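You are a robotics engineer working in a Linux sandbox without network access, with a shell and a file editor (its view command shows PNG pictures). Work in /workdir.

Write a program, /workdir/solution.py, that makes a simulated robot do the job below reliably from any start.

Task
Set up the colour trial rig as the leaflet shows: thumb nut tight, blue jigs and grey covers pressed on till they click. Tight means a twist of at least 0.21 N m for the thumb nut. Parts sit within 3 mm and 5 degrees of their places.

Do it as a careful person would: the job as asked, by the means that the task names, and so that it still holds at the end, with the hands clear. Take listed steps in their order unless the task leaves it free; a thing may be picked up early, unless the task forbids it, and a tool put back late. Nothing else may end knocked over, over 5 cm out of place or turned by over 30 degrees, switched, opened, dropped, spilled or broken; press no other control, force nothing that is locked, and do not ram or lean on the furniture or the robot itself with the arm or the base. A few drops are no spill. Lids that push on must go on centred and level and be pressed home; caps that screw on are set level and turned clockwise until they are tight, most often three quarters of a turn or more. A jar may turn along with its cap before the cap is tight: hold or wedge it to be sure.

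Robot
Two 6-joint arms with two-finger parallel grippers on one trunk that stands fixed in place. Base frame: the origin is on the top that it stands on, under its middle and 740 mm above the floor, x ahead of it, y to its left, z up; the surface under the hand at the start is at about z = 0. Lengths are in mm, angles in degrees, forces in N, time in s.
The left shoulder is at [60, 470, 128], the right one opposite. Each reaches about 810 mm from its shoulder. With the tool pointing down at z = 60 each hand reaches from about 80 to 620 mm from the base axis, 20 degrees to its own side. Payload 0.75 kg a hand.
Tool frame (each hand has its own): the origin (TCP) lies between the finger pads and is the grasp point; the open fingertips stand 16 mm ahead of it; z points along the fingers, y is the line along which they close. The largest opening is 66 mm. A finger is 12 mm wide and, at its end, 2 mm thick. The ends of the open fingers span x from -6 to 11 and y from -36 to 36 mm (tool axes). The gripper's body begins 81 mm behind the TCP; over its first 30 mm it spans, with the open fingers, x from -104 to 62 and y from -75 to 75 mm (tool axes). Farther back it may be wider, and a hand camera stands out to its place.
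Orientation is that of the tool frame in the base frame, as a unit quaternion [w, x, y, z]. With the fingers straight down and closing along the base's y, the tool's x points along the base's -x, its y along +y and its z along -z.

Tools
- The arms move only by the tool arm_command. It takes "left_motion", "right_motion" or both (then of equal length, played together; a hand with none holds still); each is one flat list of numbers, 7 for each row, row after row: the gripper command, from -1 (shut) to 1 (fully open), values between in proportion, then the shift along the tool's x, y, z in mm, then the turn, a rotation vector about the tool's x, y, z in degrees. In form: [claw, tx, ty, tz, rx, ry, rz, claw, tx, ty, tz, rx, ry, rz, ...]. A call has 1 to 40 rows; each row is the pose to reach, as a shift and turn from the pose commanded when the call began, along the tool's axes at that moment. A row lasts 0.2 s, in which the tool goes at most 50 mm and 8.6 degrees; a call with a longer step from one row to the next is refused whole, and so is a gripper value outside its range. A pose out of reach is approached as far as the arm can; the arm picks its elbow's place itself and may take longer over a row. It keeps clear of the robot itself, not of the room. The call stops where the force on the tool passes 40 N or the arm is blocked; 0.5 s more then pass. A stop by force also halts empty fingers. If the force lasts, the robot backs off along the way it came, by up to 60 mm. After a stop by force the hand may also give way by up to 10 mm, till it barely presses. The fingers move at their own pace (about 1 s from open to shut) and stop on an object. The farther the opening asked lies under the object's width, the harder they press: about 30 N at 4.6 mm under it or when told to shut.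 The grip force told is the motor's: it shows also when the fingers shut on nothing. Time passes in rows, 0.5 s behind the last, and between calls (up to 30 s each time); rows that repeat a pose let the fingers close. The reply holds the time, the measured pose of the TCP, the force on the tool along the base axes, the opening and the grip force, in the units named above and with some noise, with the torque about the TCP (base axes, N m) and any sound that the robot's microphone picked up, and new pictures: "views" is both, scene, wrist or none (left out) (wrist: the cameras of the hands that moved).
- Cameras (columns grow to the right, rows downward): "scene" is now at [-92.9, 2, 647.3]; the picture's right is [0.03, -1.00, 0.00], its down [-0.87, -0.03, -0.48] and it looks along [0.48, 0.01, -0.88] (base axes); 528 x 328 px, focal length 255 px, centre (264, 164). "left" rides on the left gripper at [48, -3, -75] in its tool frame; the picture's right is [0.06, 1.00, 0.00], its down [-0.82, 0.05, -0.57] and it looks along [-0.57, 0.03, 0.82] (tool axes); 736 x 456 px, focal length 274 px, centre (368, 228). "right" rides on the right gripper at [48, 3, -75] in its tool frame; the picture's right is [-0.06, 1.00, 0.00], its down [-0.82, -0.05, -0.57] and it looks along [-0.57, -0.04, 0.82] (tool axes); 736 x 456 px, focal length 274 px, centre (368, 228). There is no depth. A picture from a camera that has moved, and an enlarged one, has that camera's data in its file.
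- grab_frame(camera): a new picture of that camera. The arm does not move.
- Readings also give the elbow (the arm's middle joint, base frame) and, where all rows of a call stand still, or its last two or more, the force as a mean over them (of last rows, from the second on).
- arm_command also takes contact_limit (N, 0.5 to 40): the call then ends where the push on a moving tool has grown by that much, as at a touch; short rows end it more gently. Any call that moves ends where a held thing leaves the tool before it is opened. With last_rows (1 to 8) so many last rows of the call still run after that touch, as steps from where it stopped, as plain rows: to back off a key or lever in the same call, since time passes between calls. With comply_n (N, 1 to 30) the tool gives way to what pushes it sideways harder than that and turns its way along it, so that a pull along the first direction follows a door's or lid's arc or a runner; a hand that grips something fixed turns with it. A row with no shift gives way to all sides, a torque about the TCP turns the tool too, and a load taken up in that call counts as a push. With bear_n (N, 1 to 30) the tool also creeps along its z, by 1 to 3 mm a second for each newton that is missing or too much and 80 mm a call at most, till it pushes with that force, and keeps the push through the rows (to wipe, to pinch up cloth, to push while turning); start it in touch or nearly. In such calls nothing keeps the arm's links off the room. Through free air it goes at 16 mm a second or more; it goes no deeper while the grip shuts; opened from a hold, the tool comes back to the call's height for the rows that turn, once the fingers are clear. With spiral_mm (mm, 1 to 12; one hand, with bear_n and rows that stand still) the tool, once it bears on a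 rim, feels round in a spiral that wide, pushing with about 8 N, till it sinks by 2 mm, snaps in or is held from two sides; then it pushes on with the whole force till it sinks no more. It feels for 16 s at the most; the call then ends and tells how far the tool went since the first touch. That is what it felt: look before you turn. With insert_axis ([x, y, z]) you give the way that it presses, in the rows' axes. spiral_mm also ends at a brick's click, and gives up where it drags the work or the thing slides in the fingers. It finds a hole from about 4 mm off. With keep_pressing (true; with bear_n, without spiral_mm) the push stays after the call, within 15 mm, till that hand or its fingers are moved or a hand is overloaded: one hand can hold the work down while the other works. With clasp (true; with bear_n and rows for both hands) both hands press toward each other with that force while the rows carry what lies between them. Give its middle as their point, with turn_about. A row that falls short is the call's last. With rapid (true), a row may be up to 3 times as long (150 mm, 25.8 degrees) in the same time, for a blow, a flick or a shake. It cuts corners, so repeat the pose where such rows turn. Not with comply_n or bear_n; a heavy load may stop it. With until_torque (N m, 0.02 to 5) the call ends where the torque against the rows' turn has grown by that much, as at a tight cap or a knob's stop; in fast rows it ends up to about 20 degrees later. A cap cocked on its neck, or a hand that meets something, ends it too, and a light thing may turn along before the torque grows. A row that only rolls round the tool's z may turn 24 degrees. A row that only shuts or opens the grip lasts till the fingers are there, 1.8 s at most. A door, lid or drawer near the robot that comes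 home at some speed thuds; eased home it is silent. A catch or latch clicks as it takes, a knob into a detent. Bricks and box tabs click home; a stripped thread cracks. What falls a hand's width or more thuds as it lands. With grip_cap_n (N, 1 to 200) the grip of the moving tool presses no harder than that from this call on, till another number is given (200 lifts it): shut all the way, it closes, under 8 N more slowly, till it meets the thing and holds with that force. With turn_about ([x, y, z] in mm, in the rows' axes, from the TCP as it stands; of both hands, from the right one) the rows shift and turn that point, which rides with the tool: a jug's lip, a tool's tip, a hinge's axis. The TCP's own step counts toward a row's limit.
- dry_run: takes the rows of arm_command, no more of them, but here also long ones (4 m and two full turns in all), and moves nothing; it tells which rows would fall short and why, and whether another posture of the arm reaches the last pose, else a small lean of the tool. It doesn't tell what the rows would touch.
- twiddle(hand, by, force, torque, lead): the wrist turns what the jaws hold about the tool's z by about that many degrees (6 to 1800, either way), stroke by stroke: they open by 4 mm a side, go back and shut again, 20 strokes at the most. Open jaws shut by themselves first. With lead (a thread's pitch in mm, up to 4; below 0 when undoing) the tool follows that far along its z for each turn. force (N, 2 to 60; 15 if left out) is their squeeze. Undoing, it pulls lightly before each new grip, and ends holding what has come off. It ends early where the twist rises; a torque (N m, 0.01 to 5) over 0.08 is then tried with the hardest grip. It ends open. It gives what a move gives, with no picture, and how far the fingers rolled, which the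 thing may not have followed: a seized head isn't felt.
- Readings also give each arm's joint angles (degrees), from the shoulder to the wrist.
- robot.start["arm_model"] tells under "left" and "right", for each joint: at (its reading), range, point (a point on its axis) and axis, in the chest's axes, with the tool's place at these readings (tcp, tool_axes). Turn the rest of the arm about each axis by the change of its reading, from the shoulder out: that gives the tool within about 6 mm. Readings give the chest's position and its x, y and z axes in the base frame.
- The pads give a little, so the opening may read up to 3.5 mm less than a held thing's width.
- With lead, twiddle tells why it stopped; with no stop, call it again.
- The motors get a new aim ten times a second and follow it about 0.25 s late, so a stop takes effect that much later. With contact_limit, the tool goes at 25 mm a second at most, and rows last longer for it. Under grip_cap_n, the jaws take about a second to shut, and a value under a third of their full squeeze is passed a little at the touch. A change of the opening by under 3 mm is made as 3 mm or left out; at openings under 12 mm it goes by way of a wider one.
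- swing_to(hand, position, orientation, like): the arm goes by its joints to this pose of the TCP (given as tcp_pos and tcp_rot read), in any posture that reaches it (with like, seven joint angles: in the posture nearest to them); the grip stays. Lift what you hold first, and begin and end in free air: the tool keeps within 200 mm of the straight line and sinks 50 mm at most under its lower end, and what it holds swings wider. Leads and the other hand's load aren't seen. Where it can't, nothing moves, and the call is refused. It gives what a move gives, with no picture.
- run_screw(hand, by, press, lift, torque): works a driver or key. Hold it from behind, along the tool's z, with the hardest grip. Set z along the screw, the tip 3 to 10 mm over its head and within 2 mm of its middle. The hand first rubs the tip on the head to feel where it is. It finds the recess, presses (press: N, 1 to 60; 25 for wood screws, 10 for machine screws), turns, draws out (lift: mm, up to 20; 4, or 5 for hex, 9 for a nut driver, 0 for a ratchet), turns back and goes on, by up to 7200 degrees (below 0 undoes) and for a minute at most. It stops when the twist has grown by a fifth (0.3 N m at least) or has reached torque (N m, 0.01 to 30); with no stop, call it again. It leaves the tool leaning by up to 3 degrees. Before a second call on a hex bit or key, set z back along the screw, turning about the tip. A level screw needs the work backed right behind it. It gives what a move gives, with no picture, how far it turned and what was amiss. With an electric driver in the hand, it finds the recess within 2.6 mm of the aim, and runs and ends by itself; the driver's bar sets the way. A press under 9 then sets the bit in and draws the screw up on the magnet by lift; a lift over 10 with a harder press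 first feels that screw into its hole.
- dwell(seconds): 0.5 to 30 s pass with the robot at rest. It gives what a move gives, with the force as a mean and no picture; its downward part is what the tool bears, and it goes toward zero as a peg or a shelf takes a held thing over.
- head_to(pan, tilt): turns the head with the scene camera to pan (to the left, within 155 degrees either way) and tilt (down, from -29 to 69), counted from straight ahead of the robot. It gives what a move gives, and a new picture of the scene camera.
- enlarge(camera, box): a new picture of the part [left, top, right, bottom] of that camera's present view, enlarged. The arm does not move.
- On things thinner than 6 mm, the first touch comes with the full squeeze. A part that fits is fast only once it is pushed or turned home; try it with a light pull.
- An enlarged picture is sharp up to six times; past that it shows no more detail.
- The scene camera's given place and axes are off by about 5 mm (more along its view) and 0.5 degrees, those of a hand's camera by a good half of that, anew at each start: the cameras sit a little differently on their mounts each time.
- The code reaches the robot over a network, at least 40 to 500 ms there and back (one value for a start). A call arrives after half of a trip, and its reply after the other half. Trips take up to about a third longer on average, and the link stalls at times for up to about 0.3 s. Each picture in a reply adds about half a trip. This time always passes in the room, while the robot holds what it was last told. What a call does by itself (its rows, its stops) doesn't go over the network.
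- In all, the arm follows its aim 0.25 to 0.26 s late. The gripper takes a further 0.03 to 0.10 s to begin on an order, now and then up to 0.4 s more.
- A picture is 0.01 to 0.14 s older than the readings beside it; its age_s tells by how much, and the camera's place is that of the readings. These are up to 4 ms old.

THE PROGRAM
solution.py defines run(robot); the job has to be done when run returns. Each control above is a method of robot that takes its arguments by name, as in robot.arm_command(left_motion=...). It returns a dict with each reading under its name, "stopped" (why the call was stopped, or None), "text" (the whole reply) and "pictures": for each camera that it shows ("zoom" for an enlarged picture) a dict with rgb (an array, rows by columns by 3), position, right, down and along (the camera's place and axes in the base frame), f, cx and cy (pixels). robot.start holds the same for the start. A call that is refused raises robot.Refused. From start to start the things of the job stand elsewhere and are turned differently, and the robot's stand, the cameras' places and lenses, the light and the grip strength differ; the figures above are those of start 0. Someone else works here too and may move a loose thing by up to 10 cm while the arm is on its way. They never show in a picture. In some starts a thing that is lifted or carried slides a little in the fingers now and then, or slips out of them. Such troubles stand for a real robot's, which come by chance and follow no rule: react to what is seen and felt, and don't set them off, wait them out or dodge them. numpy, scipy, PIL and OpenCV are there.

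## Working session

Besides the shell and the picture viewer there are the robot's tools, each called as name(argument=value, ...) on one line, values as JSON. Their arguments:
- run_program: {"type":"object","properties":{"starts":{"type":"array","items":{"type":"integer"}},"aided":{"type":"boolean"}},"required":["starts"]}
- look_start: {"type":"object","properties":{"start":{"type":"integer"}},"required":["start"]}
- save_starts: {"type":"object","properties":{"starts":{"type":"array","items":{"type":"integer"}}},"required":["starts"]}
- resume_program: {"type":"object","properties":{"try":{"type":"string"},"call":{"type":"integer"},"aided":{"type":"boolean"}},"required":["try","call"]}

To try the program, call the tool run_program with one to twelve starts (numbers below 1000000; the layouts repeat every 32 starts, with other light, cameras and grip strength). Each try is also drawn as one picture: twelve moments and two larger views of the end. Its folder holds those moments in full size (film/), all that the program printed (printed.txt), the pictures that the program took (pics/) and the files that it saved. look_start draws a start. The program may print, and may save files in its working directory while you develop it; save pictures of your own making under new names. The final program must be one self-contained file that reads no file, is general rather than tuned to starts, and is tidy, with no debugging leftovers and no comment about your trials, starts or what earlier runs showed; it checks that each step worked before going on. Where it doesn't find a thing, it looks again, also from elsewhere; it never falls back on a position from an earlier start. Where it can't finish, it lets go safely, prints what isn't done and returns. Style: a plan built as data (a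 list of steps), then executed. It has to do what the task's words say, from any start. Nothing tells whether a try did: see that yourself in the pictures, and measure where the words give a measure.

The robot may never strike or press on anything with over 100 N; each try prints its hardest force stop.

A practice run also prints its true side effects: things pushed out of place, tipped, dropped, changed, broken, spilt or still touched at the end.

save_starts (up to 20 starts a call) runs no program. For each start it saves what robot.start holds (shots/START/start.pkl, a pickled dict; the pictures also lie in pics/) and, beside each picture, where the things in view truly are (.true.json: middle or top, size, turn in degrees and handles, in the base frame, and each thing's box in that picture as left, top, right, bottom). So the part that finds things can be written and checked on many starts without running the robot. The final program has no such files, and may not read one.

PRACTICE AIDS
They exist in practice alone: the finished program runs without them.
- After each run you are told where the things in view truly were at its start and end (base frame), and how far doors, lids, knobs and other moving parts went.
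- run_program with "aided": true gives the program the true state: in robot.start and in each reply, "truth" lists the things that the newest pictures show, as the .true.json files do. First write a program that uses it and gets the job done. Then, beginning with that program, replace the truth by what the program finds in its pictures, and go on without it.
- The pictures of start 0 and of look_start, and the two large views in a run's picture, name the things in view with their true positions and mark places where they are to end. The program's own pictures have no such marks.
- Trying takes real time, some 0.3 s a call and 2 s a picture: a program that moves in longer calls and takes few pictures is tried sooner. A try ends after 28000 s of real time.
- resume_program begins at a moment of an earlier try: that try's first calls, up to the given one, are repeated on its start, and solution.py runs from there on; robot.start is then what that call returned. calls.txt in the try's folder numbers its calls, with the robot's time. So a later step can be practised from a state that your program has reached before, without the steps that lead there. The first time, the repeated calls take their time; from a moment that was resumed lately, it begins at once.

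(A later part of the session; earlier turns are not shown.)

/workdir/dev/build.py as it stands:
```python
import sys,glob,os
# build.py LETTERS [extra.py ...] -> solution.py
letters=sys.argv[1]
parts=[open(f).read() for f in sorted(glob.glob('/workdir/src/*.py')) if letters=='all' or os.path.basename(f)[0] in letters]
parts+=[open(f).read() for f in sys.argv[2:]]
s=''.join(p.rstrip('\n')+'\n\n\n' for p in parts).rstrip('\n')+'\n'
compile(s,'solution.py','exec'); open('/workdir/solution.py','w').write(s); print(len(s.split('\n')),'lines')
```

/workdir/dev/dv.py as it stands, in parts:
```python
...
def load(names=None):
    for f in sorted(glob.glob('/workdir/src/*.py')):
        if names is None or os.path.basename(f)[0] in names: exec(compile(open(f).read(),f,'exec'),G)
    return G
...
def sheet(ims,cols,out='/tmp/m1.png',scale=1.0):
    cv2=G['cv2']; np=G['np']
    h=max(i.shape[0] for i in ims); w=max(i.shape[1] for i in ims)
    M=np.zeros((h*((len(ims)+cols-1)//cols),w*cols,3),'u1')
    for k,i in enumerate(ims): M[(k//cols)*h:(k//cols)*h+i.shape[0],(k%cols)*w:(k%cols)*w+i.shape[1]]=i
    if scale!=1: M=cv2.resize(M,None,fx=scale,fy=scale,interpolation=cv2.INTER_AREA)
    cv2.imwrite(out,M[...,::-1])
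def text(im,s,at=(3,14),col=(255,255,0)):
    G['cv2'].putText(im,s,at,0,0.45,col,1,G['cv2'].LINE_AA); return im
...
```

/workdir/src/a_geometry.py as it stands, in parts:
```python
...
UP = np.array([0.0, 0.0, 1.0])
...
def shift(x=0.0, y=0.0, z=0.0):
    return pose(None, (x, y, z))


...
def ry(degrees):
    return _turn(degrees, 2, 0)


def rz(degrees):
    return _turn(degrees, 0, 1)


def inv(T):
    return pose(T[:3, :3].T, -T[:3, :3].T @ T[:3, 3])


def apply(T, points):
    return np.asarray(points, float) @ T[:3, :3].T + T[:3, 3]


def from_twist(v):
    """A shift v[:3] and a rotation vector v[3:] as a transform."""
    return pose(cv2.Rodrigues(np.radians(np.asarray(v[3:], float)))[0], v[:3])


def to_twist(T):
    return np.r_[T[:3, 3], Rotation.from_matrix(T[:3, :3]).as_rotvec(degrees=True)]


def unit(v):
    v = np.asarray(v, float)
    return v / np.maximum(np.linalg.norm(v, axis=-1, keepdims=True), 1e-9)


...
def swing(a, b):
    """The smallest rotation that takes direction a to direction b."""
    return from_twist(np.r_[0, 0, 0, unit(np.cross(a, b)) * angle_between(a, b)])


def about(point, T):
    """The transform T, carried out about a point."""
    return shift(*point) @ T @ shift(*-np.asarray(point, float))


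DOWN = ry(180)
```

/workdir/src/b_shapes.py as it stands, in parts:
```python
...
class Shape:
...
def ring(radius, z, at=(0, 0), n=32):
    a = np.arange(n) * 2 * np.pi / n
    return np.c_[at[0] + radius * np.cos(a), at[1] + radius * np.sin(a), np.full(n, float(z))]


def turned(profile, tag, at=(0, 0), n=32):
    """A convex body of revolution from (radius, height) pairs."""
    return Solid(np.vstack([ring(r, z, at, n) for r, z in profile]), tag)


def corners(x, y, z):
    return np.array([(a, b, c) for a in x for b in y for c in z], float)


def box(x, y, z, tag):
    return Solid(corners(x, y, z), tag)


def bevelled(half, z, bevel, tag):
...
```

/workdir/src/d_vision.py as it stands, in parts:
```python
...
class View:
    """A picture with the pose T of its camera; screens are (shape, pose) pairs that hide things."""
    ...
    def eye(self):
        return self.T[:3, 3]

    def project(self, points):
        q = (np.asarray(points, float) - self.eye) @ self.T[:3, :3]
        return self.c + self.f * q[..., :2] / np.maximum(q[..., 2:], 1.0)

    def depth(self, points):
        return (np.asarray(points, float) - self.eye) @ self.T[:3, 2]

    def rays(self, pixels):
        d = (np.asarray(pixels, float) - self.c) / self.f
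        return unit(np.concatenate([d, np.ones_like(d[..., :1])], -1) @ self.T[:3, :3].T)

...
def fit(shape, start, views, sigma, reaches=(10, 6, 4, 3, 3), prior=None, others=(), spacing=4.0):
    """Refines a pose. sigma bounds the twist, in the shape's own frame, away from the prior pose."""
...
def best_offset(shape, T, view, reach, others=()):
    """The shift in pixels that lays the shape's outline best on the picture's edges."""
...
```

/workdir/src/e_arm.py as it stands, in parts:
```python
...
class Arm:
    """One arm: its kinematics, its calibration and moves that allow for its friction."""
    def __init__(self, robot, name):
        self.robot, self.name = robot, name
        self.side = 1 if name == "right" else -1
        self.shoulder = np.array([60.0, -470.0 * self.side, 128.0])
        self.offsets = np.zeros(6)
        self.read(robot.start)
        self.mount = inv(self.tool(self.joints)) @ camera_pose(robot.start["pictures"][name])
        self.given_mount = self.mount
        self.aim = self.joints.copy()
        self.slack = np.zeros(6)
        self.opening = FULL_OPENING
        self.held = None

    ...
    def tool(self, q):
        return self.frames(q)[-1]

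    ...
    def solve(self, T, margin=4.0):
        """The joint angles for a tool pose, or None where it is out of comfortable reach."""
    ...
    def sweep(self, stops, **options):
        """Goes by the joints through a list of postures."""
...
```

View /tmp/m1.png

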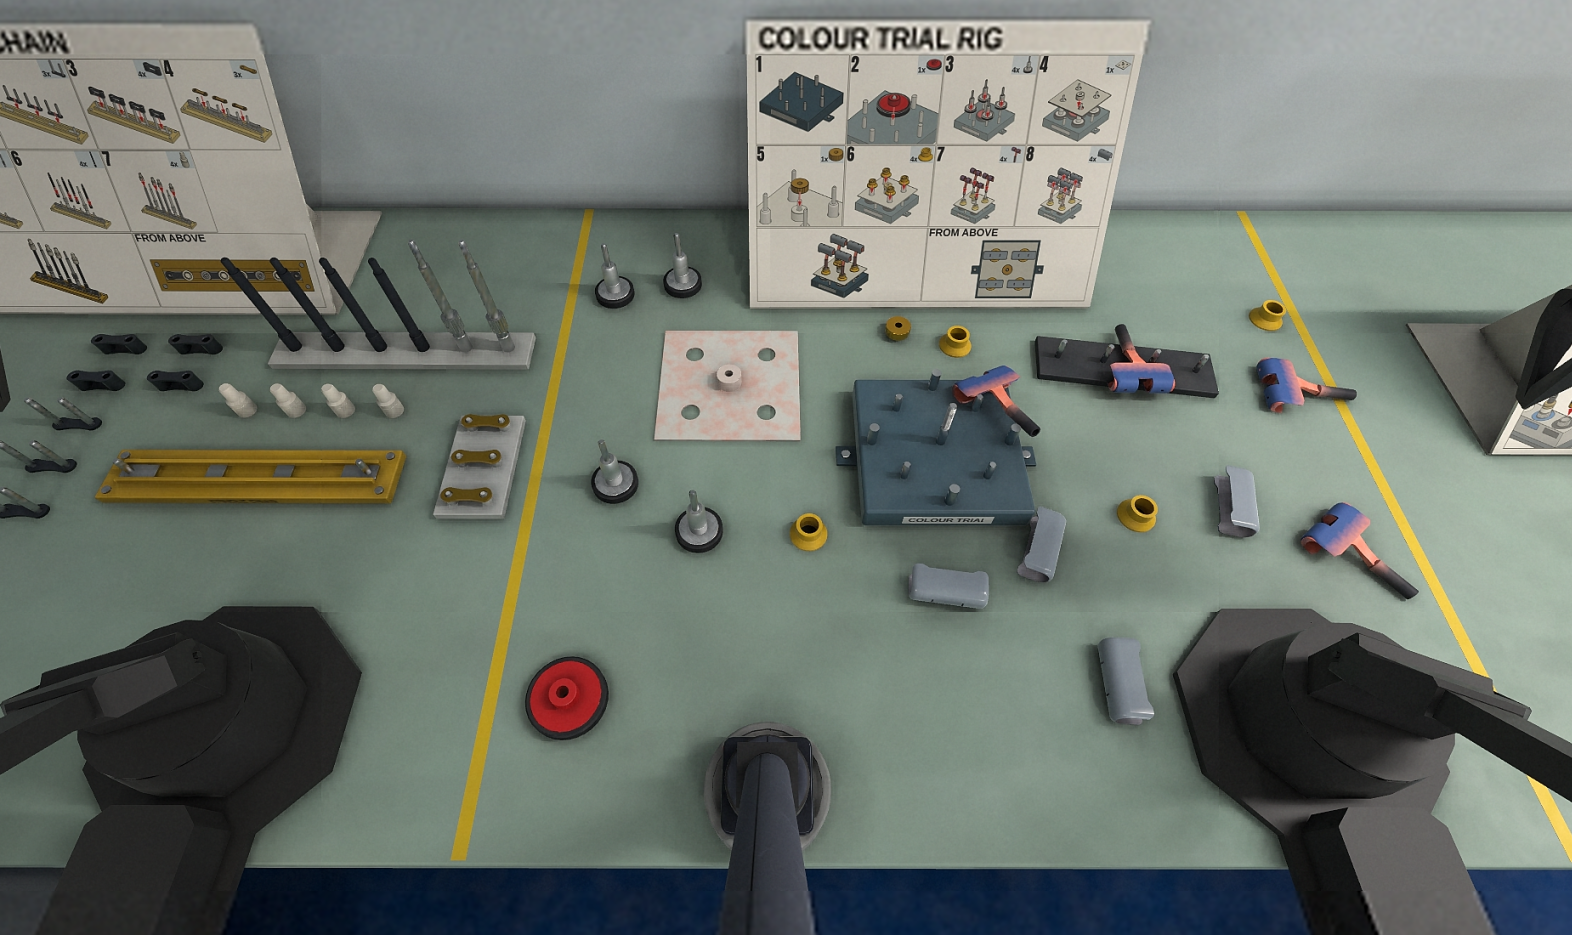

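View /tmp/m2.png

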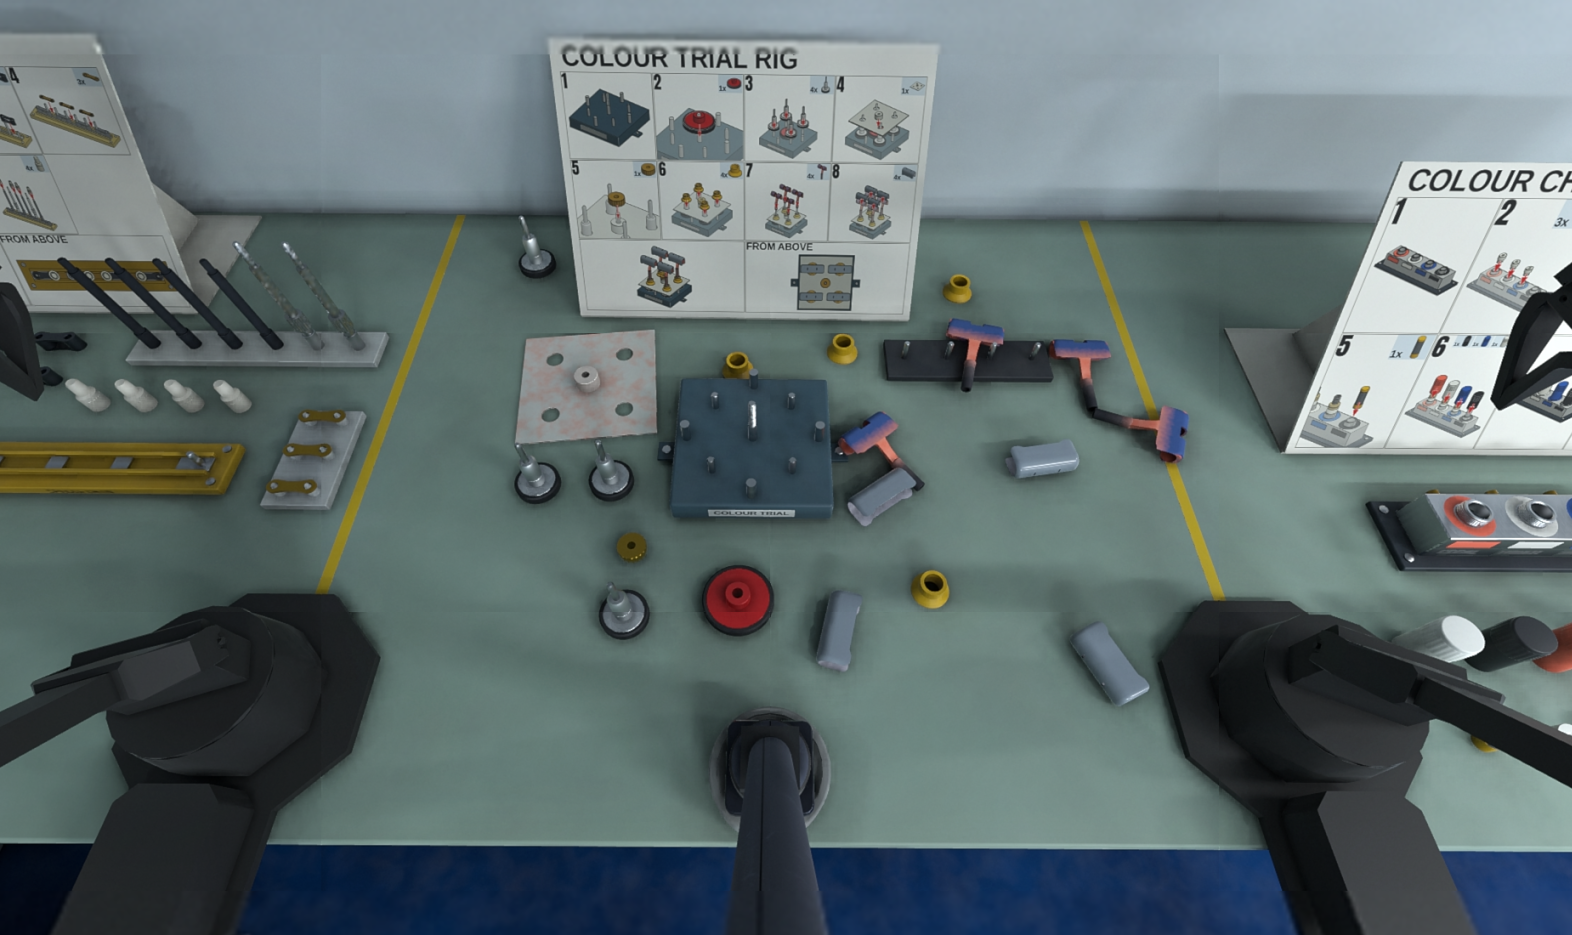

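```bash
cd /workdir; cat > src/c_parts.py <<'E'
# --------------------------------------------------------------------------
# The things of the job, and the hand
# --------------------------------------------------------------------------

PIN_OFFSET = 42.43
PINS = [(a * PIN_OFFSET, b * PIN_OFFSET) for a in (1, -1) for b in (1, -1)]


def circle(radius, z, at=(0, 0), n=32):
    return ring(radius, z, at, n)[np.r_[:n, 0]]


def base_shape():
    solids = [bevelled(84.8, (0, 30), 2.6, "base"), turned([(5, 30), (5, 55)], "steel", n=16),
              turned([(4, 55), (4, 91), (3, 92)], "steel", n=16)]
    solids += [box((-11.8, 11.8), (side * 84.8, side * 107), (0, 3.7), "base") for side in (1, -1)]
    solids += [turned([(3.7, 30), (3.7, 51), (2.7, 52)], "steel", at, 16) for at in PINS]
    posts = [(72, 0), (-72, 0), (0, 72), (0, -72)]
    solids += [turned([(5, 30), (5, 55)], "steel", at, 16) for at in posts]
    return Shape(solids, [circle(5, 55, at, 16) for at in posts])


def finger_points(opening):
    sections = [((-2.3, 7.6), (0, 1.8), 16.3), ((-11, 12.6), (0, 12.4), -8),
                ((-21, 19), (4, 26), -35), ((-27, 26), (8, 32), -75)]
    points = np.vstack([corners(x, y, [z]) for x, y, z in sections]) + (0, opening / 2, 0)
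    return points, points * (1, -1, 1)


BASE = base_shape()
E
cat > src/f_calibration.py <<'E'
# --------------------------------------------------------------------------
# Hand cameras, and calibration of the arms by what they see
# --------------------------------------------------------------------------

GAZE = unit([-0.36, 0, 0.93])  # a line of sight in the tool's axes that the fingers leave free


def hand_view(arm, picture):
    """The picture of a hand camera, with the fingers masked."""
    view = View(picture, arm.pose @ arm.mount)
    mask = np.zeros(view.blocked.shape, np.uint8)
    for finger in finger_points(arm.width):
        edges = np.vstack([np.linspace(a, b, 8) for a in finger for b in finger])
        world = apply(arm.pose, edges)
        pixels = view.project(world[view.depth(world) > 15]).astype(np.int32)
        cv2.fillConvexPoly(mask, cv2.convexHull(pixels), 1)
    grow = int((4 if arm.calibrated else 12) * view.f / 274) * 2 + 1
    view.blocked = cv2.dilate(mask, np.ones((grow, grow), np.uint8)) > 0
    return view


def gazing(arm, target, distance, azimuth, tilt, roll):
    """The tool pose that looks at a point from a side, with the camera rolled about its line of sight."""
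    T = rz(azimuth) @ ry(tilt) @ rz(roll) @ DOWN @ swing(GAZE, UP)
    return shift(*(target - apply(T, arm.mount[:3, 3] + GAZE * distance))) @ T


def seek_landmark(shape, T, view, reach):
    """Finds a large shape although the camera may be turned by some degrees."""
    fits = []
    for roll in (0, -3.5, 3.5) if reach > 20 else (0,):
        guess = about(view.eye, from_twist(np.r_[0, 0, 0, view.T[:3, 2] * roll])) @ T
        middle = view.project(apply(guess, shape.centre))
        moved = middle + best_offset(shape, guess, view, reach)
        guess = about(view.eye, swing(view.rays(middle), view.rays(moved))) @ guess
        fits.append(fit(shape, guess, [view], [15, 15, 15, 5, 5, 5], (12, 10, 8, 6, 4, 3, 3)))
    return max(fits, key=lambda found: found.support)


class Sighting:
    """A thing's pose as a hand camera saw it."""

    def __init__(self, arm, joints, thing, view, found):
        self.arm, self.joints, self.thing = arm, joints, thing
        self.seen = inv(view.T) @ found.T
        spread = np.linalg.inv(found.information + np.eye(6) * 1e-4) + np.diag([0.3] * 3 + [0.1] * 3) ** 2
        self.whiten = np.linalg.cholesky(np.linalg.inv(spread)).T

    def misfit(self, offsets, mount, T):
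        return self.whiten @ to_twist(inv(self.arm.tool(self.joints + offsets) @ mount @ self.seen) @ T)


def adjust(arms, sightings):
    """Finds the joint offsets, the cameras' mounts and the landmarks' poses that explain the sightings."""
    things = list(dict.fromkeys(s.thing for s in sightings))
    sigma = np.r_[np.tile([1.5, 1, 1, 3, 3, 3, 2.2, 2.2, 2.2, 0.2, 0.2, 0.2], len(arms)),
                  np.tile([5, 5, 0.4, 0.08, 0.08, 1], len(things))]

    def unpack(x):
        per_arm, per_thing = x[:12 * len(arms)].reshape(-1, 2, 6), x[12 * len(arms):].reshape(-1, 6)
        return ({arm: (v[0], arm.given_mount @ from_twist(v[1])) for arm, v in zip(arms, per_arm)},
                {thing: thing.surveyed @ from_twist(v) for thing, v in zip(things, per_thing)})

    def misfits(x):
        settings, poses = unpack(x)
        return np.array([s.misfit(*settings[s.arm], poses[s.thing]) for s in sightings])

    x, weights = np.zeros(len(sigma)), np.ones(len(sightings))
    for turn in range(7):
        now = misfits(x)
        if turn < 3:
            J = np.array([(misfits(x + step) - now).ravel() / 0.01 for step in np.eye(len(x)) * 0.01]).T
        if turn > 0:
            weights = 1 / (1 + np.square(now).sum(1) / 25)
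        w = np.repeat(weights, 6)
        x -= np.linalg.solve(J.T @ (J * w[:, None]) + np.diag(sigma ** -2.0), J.T @ (w * now.ravel()) + x / sigma ** 2)
    settings, poses = unpack(x)
    for arm, (offsets, mount) in settings.items():
        arm.offsets, arm.mount = offsets, mount
    for thing, T in poses.items():
        thing.T = T
    return np.linalg.norm(misfits(x), axis=1)


E
sed -i 's/        self.held = None/        self.calibrated = False/' src/e_arm.py
cat > dev/x_orbit.py <<'E'
import pickle,os,time
class Th: pass
def zoomed(arm,view,P,half):
    u,v=view.project(P); a=max(half*view.f/view.depth(P),62); b=a*456/736
    u=np.clip(u,a,736-a); v=np.clip(v,b,456-b)
    return arm.robot.enlarge(camera=arm.name,box=[int(u-a),int(v-b),int(u+a),int(v+b)])['pictures']['zoom']
def spread(Q,n):
    Q=np.array(Q); pick=[int(np.argmin(np.abs(Q-np.median(Q,0)).sum(1)))]
    W=np.array([2,2,1.5,1,1.3,.5])
    while len(pick)<min(n,len(Q)): pick.append(int(np.min([np.linalg.norm((Q-Q[k])*W,axis=1) for k in pick],0).argmax()))
    out=[pick.pop(0)]
    while pick: out.append(pick.pop(int(np.argmin([np.abs(Q[k]-Q[out[-1]]).max() for k in pick]))))
    return Q[out]
HP=np.vstack([corners((-104,62),(-75,75),(-81,-125)),corners((-6,11),(-36,36),(16,))])
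def run(robot):
    np.set_printoptions(precision=2,suppress=True,linewidth=190)
    arms=[Arm(robot,n) for n in('left','right')]; park=lambda a:a.solve(shift(200,-520*a.side,300)@DOWN)
    for a in arms: a.sweep([park(a)])
    rig=Th(); rig.T=rig.surveyed=shift(338,20,0); S=[]; out=[]
    def goto(a,q):
        up=lambda q:next(x for x in (a.solve(shift(0,0,h)@a.tool(q),1) for h in (90,60,30,0)) if x is not None)
        a.sweep([up(a.q),up(q),q],rest=3,views='wrist'); return a.reply['pictures'][a.name]
    for a in arms:
        Q=[]
        for az in range(0,360,30):
          for tilt in (10,25,40):
            for roll in range(0,360,45):
                T=gazing(a,apply(rig.T,[0,0,30]),250,az,tilt,roll); q=a.solve(T,8); P=apply(T,HP)
                if q is not None and P[:,2].min()>130 and P[:,0].max()<490 and abs(q[3])<80 and abs(q[5])<150: Q.append(q)
        for q in spread(Q,9):
            p=goto(a,q); v=hand_view(a,p); F=seek_landmark(BASE,rig.T,v,20 if a.calibrated else 46)
            out.append(dict(tag='cal',arm=a.name,joints=a.joints,pic=p,width=a.width))
            if F.support>0.65: S.append(Sighting(a,a.joints,rig,v,F)); m=adjust(arms,S); a.calibrated=sum(s.arm is a for s in S)>=3
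            print(round(F.support,2),end=' ')
        print(len(Q),a.offsets,to_twist(inv(a.given_mount)@a.mount),m,to_twist(rig.T))
        a.sweep([park(a)])
    L,R=arms
    for a,name,C,half in ((L,'wheel',(228,205,10),55),(L,'spindle',(138,262,38),70),(L,'shield',(435,223,5),130),(L,'nut',(212,21,8),30),(R,'cone',(350,-211,10),35),(R,'jig',(109,-179,10),85),(R,'cover',(308,-461,12),65),(R,'rack',(472,-236,10),130)):
        if a is R and name=='cone': L.sweep([park(L)])
        Q=[]; C=np.array(C,float)
        for az in range(0,360,30):
          for tilt in (5,30,55,68):
            for roll in range(0,360,45):
              for D in ((170,210,250) if half<100 else (260,)):
                T=gazing(a,C,D,az,tilt,roll); q=a.solve(T,6); P=apply(T,HP)
                if q is not None and P[:,2].min()>(95 if a is L else 45) and P[:,0].max()<500 and P[:,0].min()>60 and abs(q[3])<110 and abs(q[5])<160 and not (P[:,2].min()<100 and P[:,1].max()>-100 and a is R) and not (P[:,2].min()<200 and P[:,0].min()<170 and np.abs(P[:,1]).max()>360): Q.append(q); break
        for q in spread(Q,8 if name in('jig','cover') else 6 if half<100 else 4):
            p=goto(a,q); v=hand_view(a,p)
            out.append(dict(tag=name,arm=a.name,joints=a.joints,T=v.T,pic=p,zoom=zoomed(a,v,C,half),width=a.width,C=C,tool=a.pose))
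    pickle.dump(out,open('log.pkl','wb'))
E
python3 dev/build.py abcdef dev/x_orbit.py
```

```text
696 lines
```

run_program(starts=[0], aided=true)

```text
start 0: the program ran to its end; ended at 518 s after 130 calls; force stops 0; side effects: none; picture: runs/017_start0/film.png
truly, at the start (base frame, mm): drive wheel middle [228.0, 205.0, 12.0], turned -20.0 degrees; spray shield middle [435.0, 223.0, 10.0], turned -2.0 degrees; wheel spindle middle [300.0, 390.0, 41.0], turned 118.0 degrees; drip cone middle [469.0, -65.0, 10.0], turned -49.0 degrees; wheel spindle middle [138.0, 262.0, 41.0], turned -170.0 degrees; drip cone middle [160.0, -61.0, 10.0], turned 20.0 degrees; wheel spindle middle [109.0, 98.0, 41.0], turned -74.0 degrees; drip cone middle [350.0, -211.0, 10.0], turned 166.0 degrees; wheel spindle middle [614.0, 316.0, 41.0], turned 70.0 degrees; drip cone middle [183.0, 88.0, 10.0], turned -50.0 degrees; thumb nut middle [212.0, 21.0, 8.0], turned 163.0 degrees; trial jig middle [504.0, 87.0, 8.0], turned -43.0 degrees; primed cover middle [259.0, -108.0, 12.0], turned -170.0 degrees; trial jig middle [513.0, -449.0, 8.0], turned 133.0 degrees; primed cover middle [308.0, -461.0, 12.0], turned 0.0 degrees; trial jig middle [109.0, -179.0, 8.0], turned 68.0 degrees
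truly, at the end (base frame, mm): drive wheel middle [228.0, 205.0, 12.0], turned -20.0 degrees; spray shield middle [435.0, 223.0, 10.0], turned -2.0 degrees; wheel spindle middle [300.0, 390.0, 41.0], turned 118.0 degrees; drip cone middle [469.0, -65.0, 10.0], turned -49.0 degrees; wheel spindle middle [138.0, 262.0, 41.0], turned -170.0 degrees; drip cone middle [160.0, -61.0, 10.0], turned 20.0 degrees; wheel spindle middle [109.0, 98.0, 41.0], turned -74.0 degrees; drip cone middle [350.0, -211.0, 10.0], turned 166.0 degrees; wheel spindle middle [614.0, 316.0, 41.0], turned 70.0 degrees; drip cone middle [183.0, 88.0, 10.0], turned -50.0 degrees; thumb nut middle [212.0, 21.0, 8.0], turned 163.0 degrees; trial jig middle [504.0, 87.0, 8.0], turned -43.0 degrees; primed cover middle [259.0, -108.0, 12.0], turned -170.0 degrees; trial jig middle [513.0, -449.0, 8.0], turned 133.0 degrees; primed cover middle [308.0, -461.0, 12.0], turned 0.0 degrees; trial jig middle [109.0, -179.0, 8.0], turned 68.0 degrees
0.92 0.92 0.92 0.84 0.78 0.89 0.91 0.87 0.9 74 [ 1.28  0.41 -0.5  -3.4  -1.1  -1.09] [-3.46 -0.81  3.86 -0.13  0.15  0.14] [1.39 1.68 1.08 1.03 1.72 1.82 1.45 1.58 1.85] [340.19  21.99   0.25   0.01   0.09  -0.51]
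0.88 0.88 0.85 0.91 0.9 0.91 0.9 0.91 0.9 54 [ 1.1   0.4  -0.27 -3.55  1.32 -1.21] [-2.86  1.36 -2.01  0.09  0.13  0.11] [1.26 1.46 2.13 1.59 2.95 2.09 2.6  1.99 2.17 1.45 2.17 1.76 1.44 0.89 2.47 1.7  1.25 2.63] [334.2   18.16  -0.11   0.04   0.17  -0.63]
```

```bash
cd /workdir; rm -f /tmp/m?.png; python3 - <<'E'
import sys; sys.path.insert(0,'/workdir/dev')
from dv import *; globals().update(load('abcdef'))
L=pickle.load(open('/workdir/runs/017_start0/log.pkl','rb'))
ims=[]
for n in('wheel','spindle','shield','nut','cone','rack'):
    E=[e for e in L if e['tag']==n]; el=[-unit(e['C']-e['T'][:3,3])[2] for e in E]; o=np.argsort(el)
    for k in (o[0],o[len(o)//2],o[-1]): ims.append(text(E[k]['zoom']['rgb'].copy(),f'{n} {k} {np.degrees(np.arcsin(el[k])):.0f}'))
sheet(ims,3,scale=0.66)
E
```

```text
(no output)
```

View /tmp/m1.png

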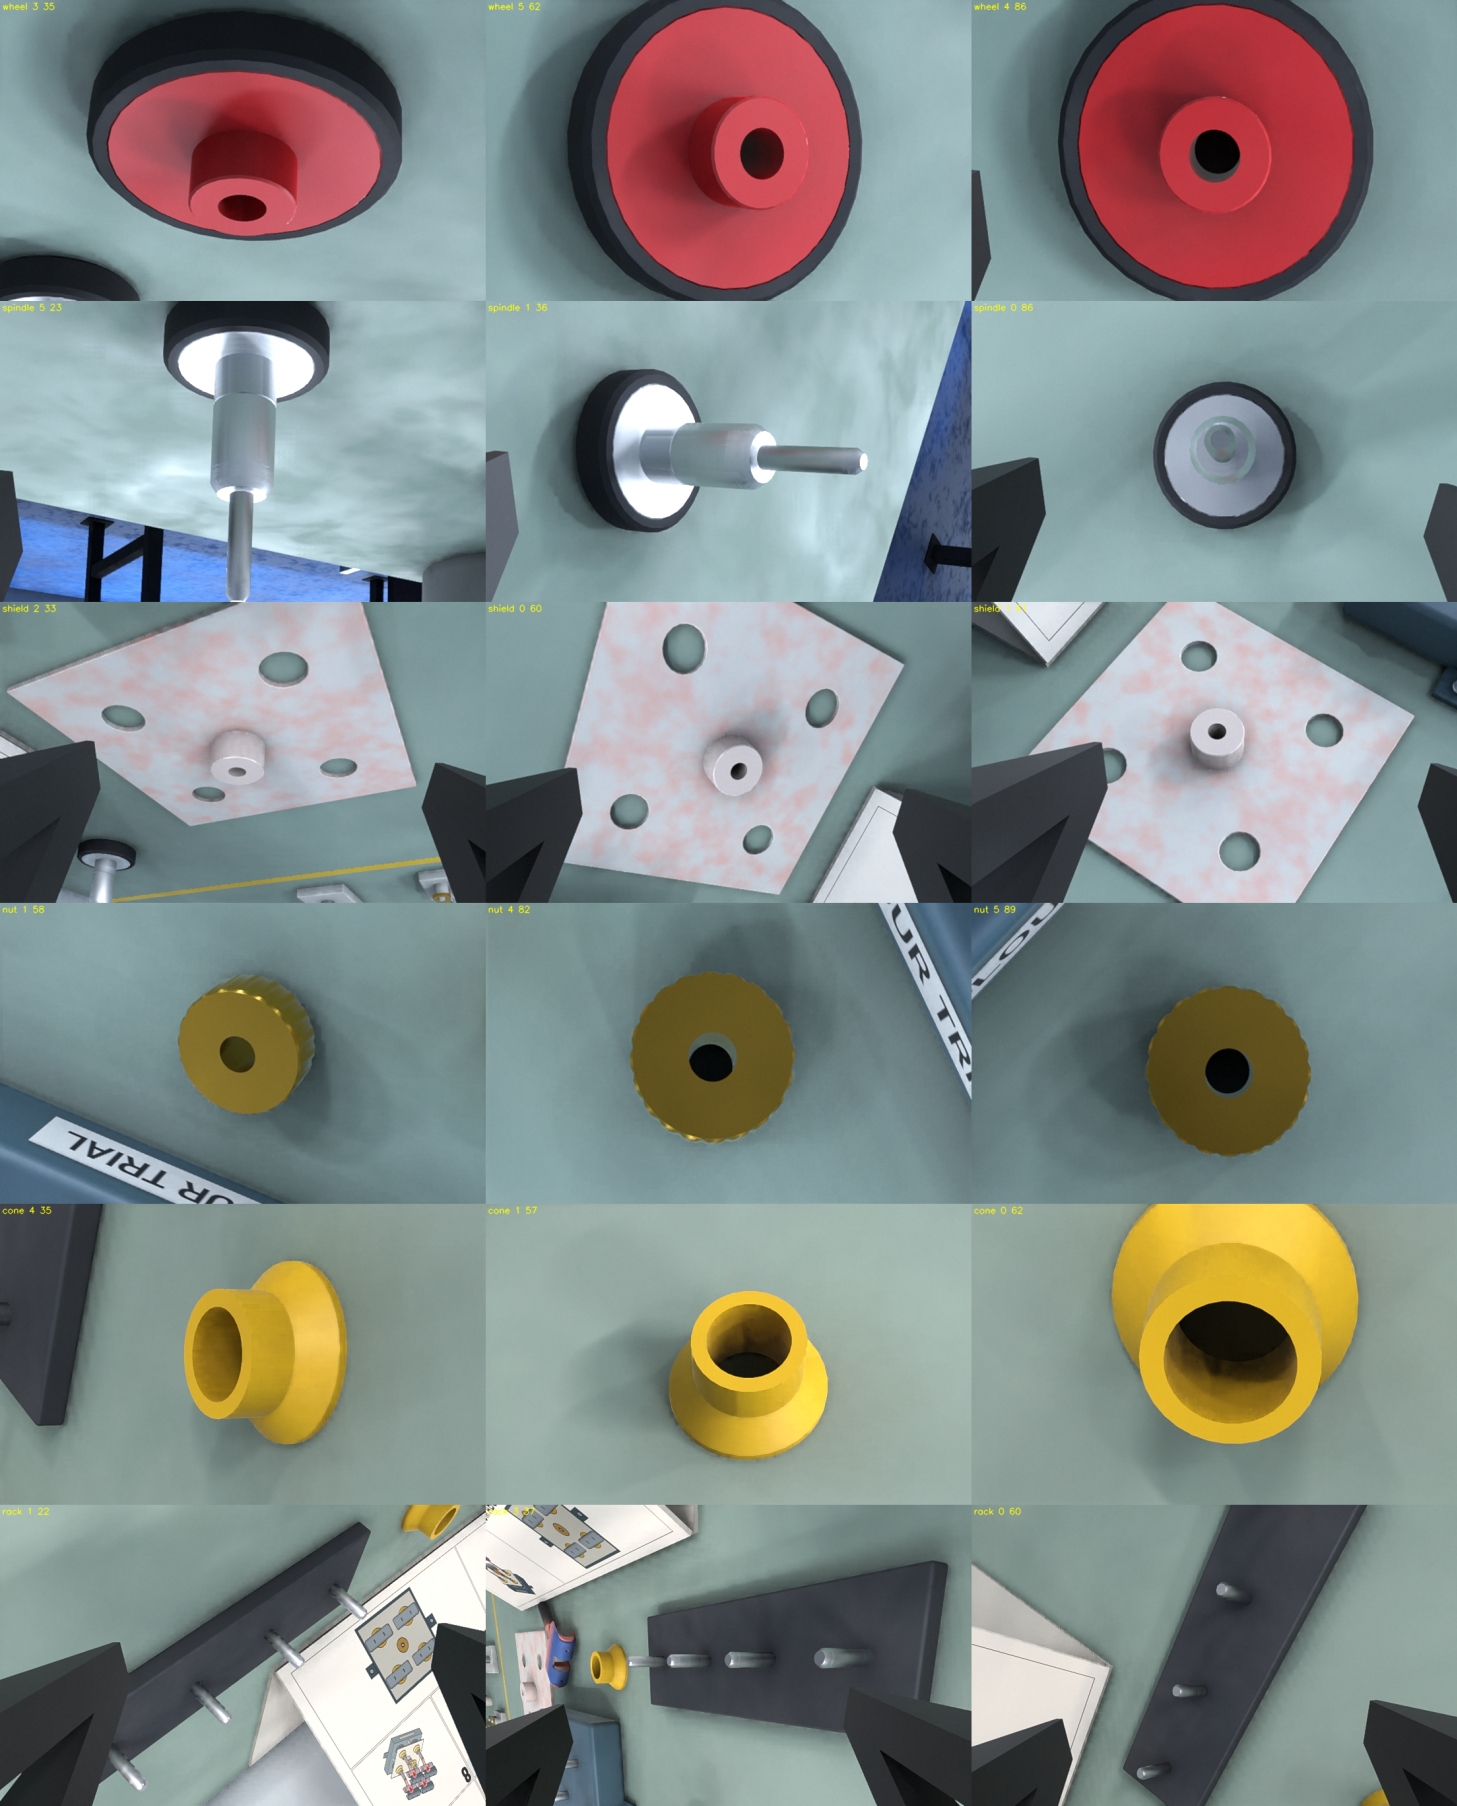

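```bash
cd /workdir && ls && ls src dev runs && wc -l src/*.py && cat src/a_geometry.py src/b_shapes.py src/c_parts.py
```

```text
dev
pics
runs
shots
solution.py
src
start0
dev:
build.py
cal1.py
cal2.py
cal3.py
dv.py
fing.py
fing2.py
gridhand.py
lib0.py
mont.py
shapefit.py
stiff.py
sv.py
x_fric.py
x_orbit.py
x_survey.py

runs:
002_start1
003_start0
004_start0
005_start0
005_start3
006_start0
007_start0
010_start0
010_start1
010_start10
010_start2
010_start3
010_start4
010_start5
010_start6
010_start7
010_start8
010_start9
011_start0
011_start8
012_start0
013_start0
014_start0
015_start0
016_start11
016_start13
016_start14
016_start16
016_start17
016_start21
017_start0

src:
a_geometry.py
b_shapes.py
c_parts.py
d_vision.py
e_arm.py
f_calibration.py
   90 src/a_geometry.py
   71 src/b_shapes.py
   30 src/c_parts.py
  183 src/d_vision.py
  184 src/e_arm.py
   84 src/f_calibration.py
  642 total
import cv2
import numpy as np
from scipy import ndimage
from scipy.spatial import ConvexHull, cKDTree
from scipy.spatial.transform import Rotation

# --------------------------------------------------------------------------
# Rigid transforms (4 x 4, mm and degrees)
# --------------------------------------------------------------------------

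UP = np.array([0.0, 0.0, 1.0])


def pose(R=None, p=(0, 0, 0)):
    T = np.eye(4)
    if R is not None:
        T[:3, :3] = R
    T[:3, 3] = p
    return T


def shift(x=0.0, y=0.0, z=0.0):
    return pose(None, (x, y, z))


def _turn(degrees, i, j):
    c, s = np.cos(np.radians(degrees)), np.sin(np.radians(degrees))
    T = np.eye(4)
    T[i, i], T[i, j], T[j, i], T[j, j] = c, -s, s, c
    return T


def rx(degrees):
    return _turn(degrees, 1, 2)


def ry(degrees):
    return _turn(degrees, 2, 0)


def rz(degrees):
    return _turn(degrees, 0, 1)


def inv(T):
    return pose(T[:3, :3].T, -T[:3, :3].T @ T[:3, 3])


def apply(T, points):
    return np.asarray(points, float) @ T[:3, :3].T + T[:3, 3]


def from_twist(v):
    """A shift v[:3] and a rotation vector v[3:] as a transform."""
    return pose(cv2.Rodrigues(np.radians(np.asarray(v[3:], float)))[0], v[:3])


def to_twist(T):
    return np.r_[T[:3, 3], Rotation.from_matrix(T[:3, :3]).as_rotvec(degrees=True)]


def unit(v):
    v = np.asarray(v, float)
    return v / np.maximum(np.linalg.norm(v, axis=-1, keepdims=True), 1e-9)


def wrap(degrees, period=360.0):
    return (degrees + period / 2) % period - period / 2


def heading(v):
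    return float(np.degrees(np.arctan2(v[1], v[0])))


def angle_between(a, b):
    return float(np.degrees(np.arccos(np.clip(unit(a) @ unit(b), -1, 1))))


def swing(a, b):
    """The smallest rotation that takes direction a to direction b."""
    return from_twist(np.r_[0, 0, 0, unit(np.cross(a, b)) * angle_between(a, b)])


def about(point, T):
    """The transform T, carried out about a point."""
    return shift(*point) @ T @ shift(*-np.asarray(point, float))


DOWN = ry(180)

# --------------------------------------------------------------------------
# Shapes: unions of convex solids, with the curves that show on them
# --------------------------------------------------------------------------


class Solid:
    """A convex body. Its tag names its material."""

    def __init__(self, points, tag):
        hull = ConvexHull(points)
        self.points = np.asarray(points, float)[hull.vertices]
        self.planes = np.unique(np.round(hull.equations, 5), axis=0)
        self.centre = (self.points.min(0) + self.points.max(0)) / 2
        self.radius = np.linalg.norm(self.points - self.centre, axis=1).max()
        self.tag = tag

    def entry(self, eye, rays):
        """How far along each unit ray the body begins (inf where it is missed)."""
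        out = np.full(len(rays), np.inf)
        to_centre = self.centre - eye
        near = to_centre @ to_centre - (rays @ to_centre) ** 2 < self.radius ** 2
        if near.any():
            slope = rays[near] @ self.planes[:, :3].T
            slope[np.abs(slope) < 1e-9] = 1e-9
            t = -(self.planes[:, :3] @ eye + self.planes[:, 3]) / slope
            first = np.where(slope < 0, t, 0).max(1)
            last = np.where(slope > 0, t, np.inf).min(1)
            out[near] = np.where(first < last, first, np.inf)
        return out


class Shape:
    def __init__(self, solids, curves=()):
        self.solids, self.curves = list(solids), list(curves)
        self.points = np.vstack([s.points for s in self.solids] + self.curves)
        self.centre = (self.points.min(0) + self.points.max(0)) / 2
        self.radius = np.linalg.norm(self.points - self.centre, axis=1).max()

    def entry(self, T, eye, rays):
        """Distance to the shape at pose T along world rays, and the solid that is met."""
        eye, rays = apply(inv(T), eye), rays @ T[:3, :3]
        t = np.array([s.entry(eye, rays) for s in self.solids] + [np.full(len(rays), np.inf)])
        return t.min(0), t.argmin(0)


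def ring(radius, z, at=(0, 0), n=32):
    a = np.arange(n) * 2 * np.pi / n
    return np.c_[at[0] + radius * np.cos(a), at[1] + radius * np.sin(a), np.full(n, float(z))]


def turned(profile, tag, at=(0, 0), n=32):
    """A convex body of revolution from (radius, height) pairs."""
    return Solid(np.vstack([ring(r, z, at, n) for r, z in profile]), tag)


def corners(x, y, z):
    return np.array([(a, b, c) for a in x for b in y for c in z], float)


def box(x, y, z, tag):
    return Solid(corners(x, y, z), tag)


def bevelled(half, z, bevel, tag):
    b, (low, high) = half - bevel, z
    inner = (low + bevel, high - bevel)
    return Solid(np.vstack([corners((-half, half), (-b, b), inner),
                            corners((-b, b), (-half, half), inner),
                            corners((-b, b), (-b, b), z)]), tag)


# --------------------------------------------------------------------------
# The things of the job, and the hand
# --------------------------------------------------------------------------

PIN_OFFSET = 42.43
PINS = [(a * PIN_OFFSET, b * PIN_OFFSET) for a in (1, -1) for b in (1, -1)]


def circle(radius, z, at=(0, 0), n=32):
    return ring(radius, z, at, n)[np.r_[:n, 0]]


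def base_shape():
    solids = [bevelled(84.8, (0, 30), 2.6, "base"), turned([(5, 30), (5, 55)], "steel", n=16),
              turned([(4, 55), (4, 91), (3, 92)], "steel", n=16)]
    solids += [box((-11.8, 11.8), (side * 84.8, side * 107), (0, 3.7), "base") for side in (1, -1)]
    solids += [turned([(3.7, 30), (3.7, 51), (2.7, 52)], "steel", at, 16) for at in PINS]
    posts = [(72, 0), (-72, 0), (0, 72), (0, -72)]
    solids += [turned([(5, 30), (5, 55)], "steel", at, 16) for at in posts]
    return Shape(solids, [circle(5, 55, at, 16) for at in posts])


def finger_points(opening):
    sections = [((-2.3, 7.6), (0, 1.8), 16.3), ((-11, 12.6), (0, 12.4), -8),
                ((-21, 19), (4, 26), -35), ((-27, 26), (8, 32), -75)]
    points = np.vstack([corners(x, y, [z]) for x, y, z in sections]) + (0, opening / 2, 0)
    return points, points * (1, -1, 1)


BASE = base_shape()
```

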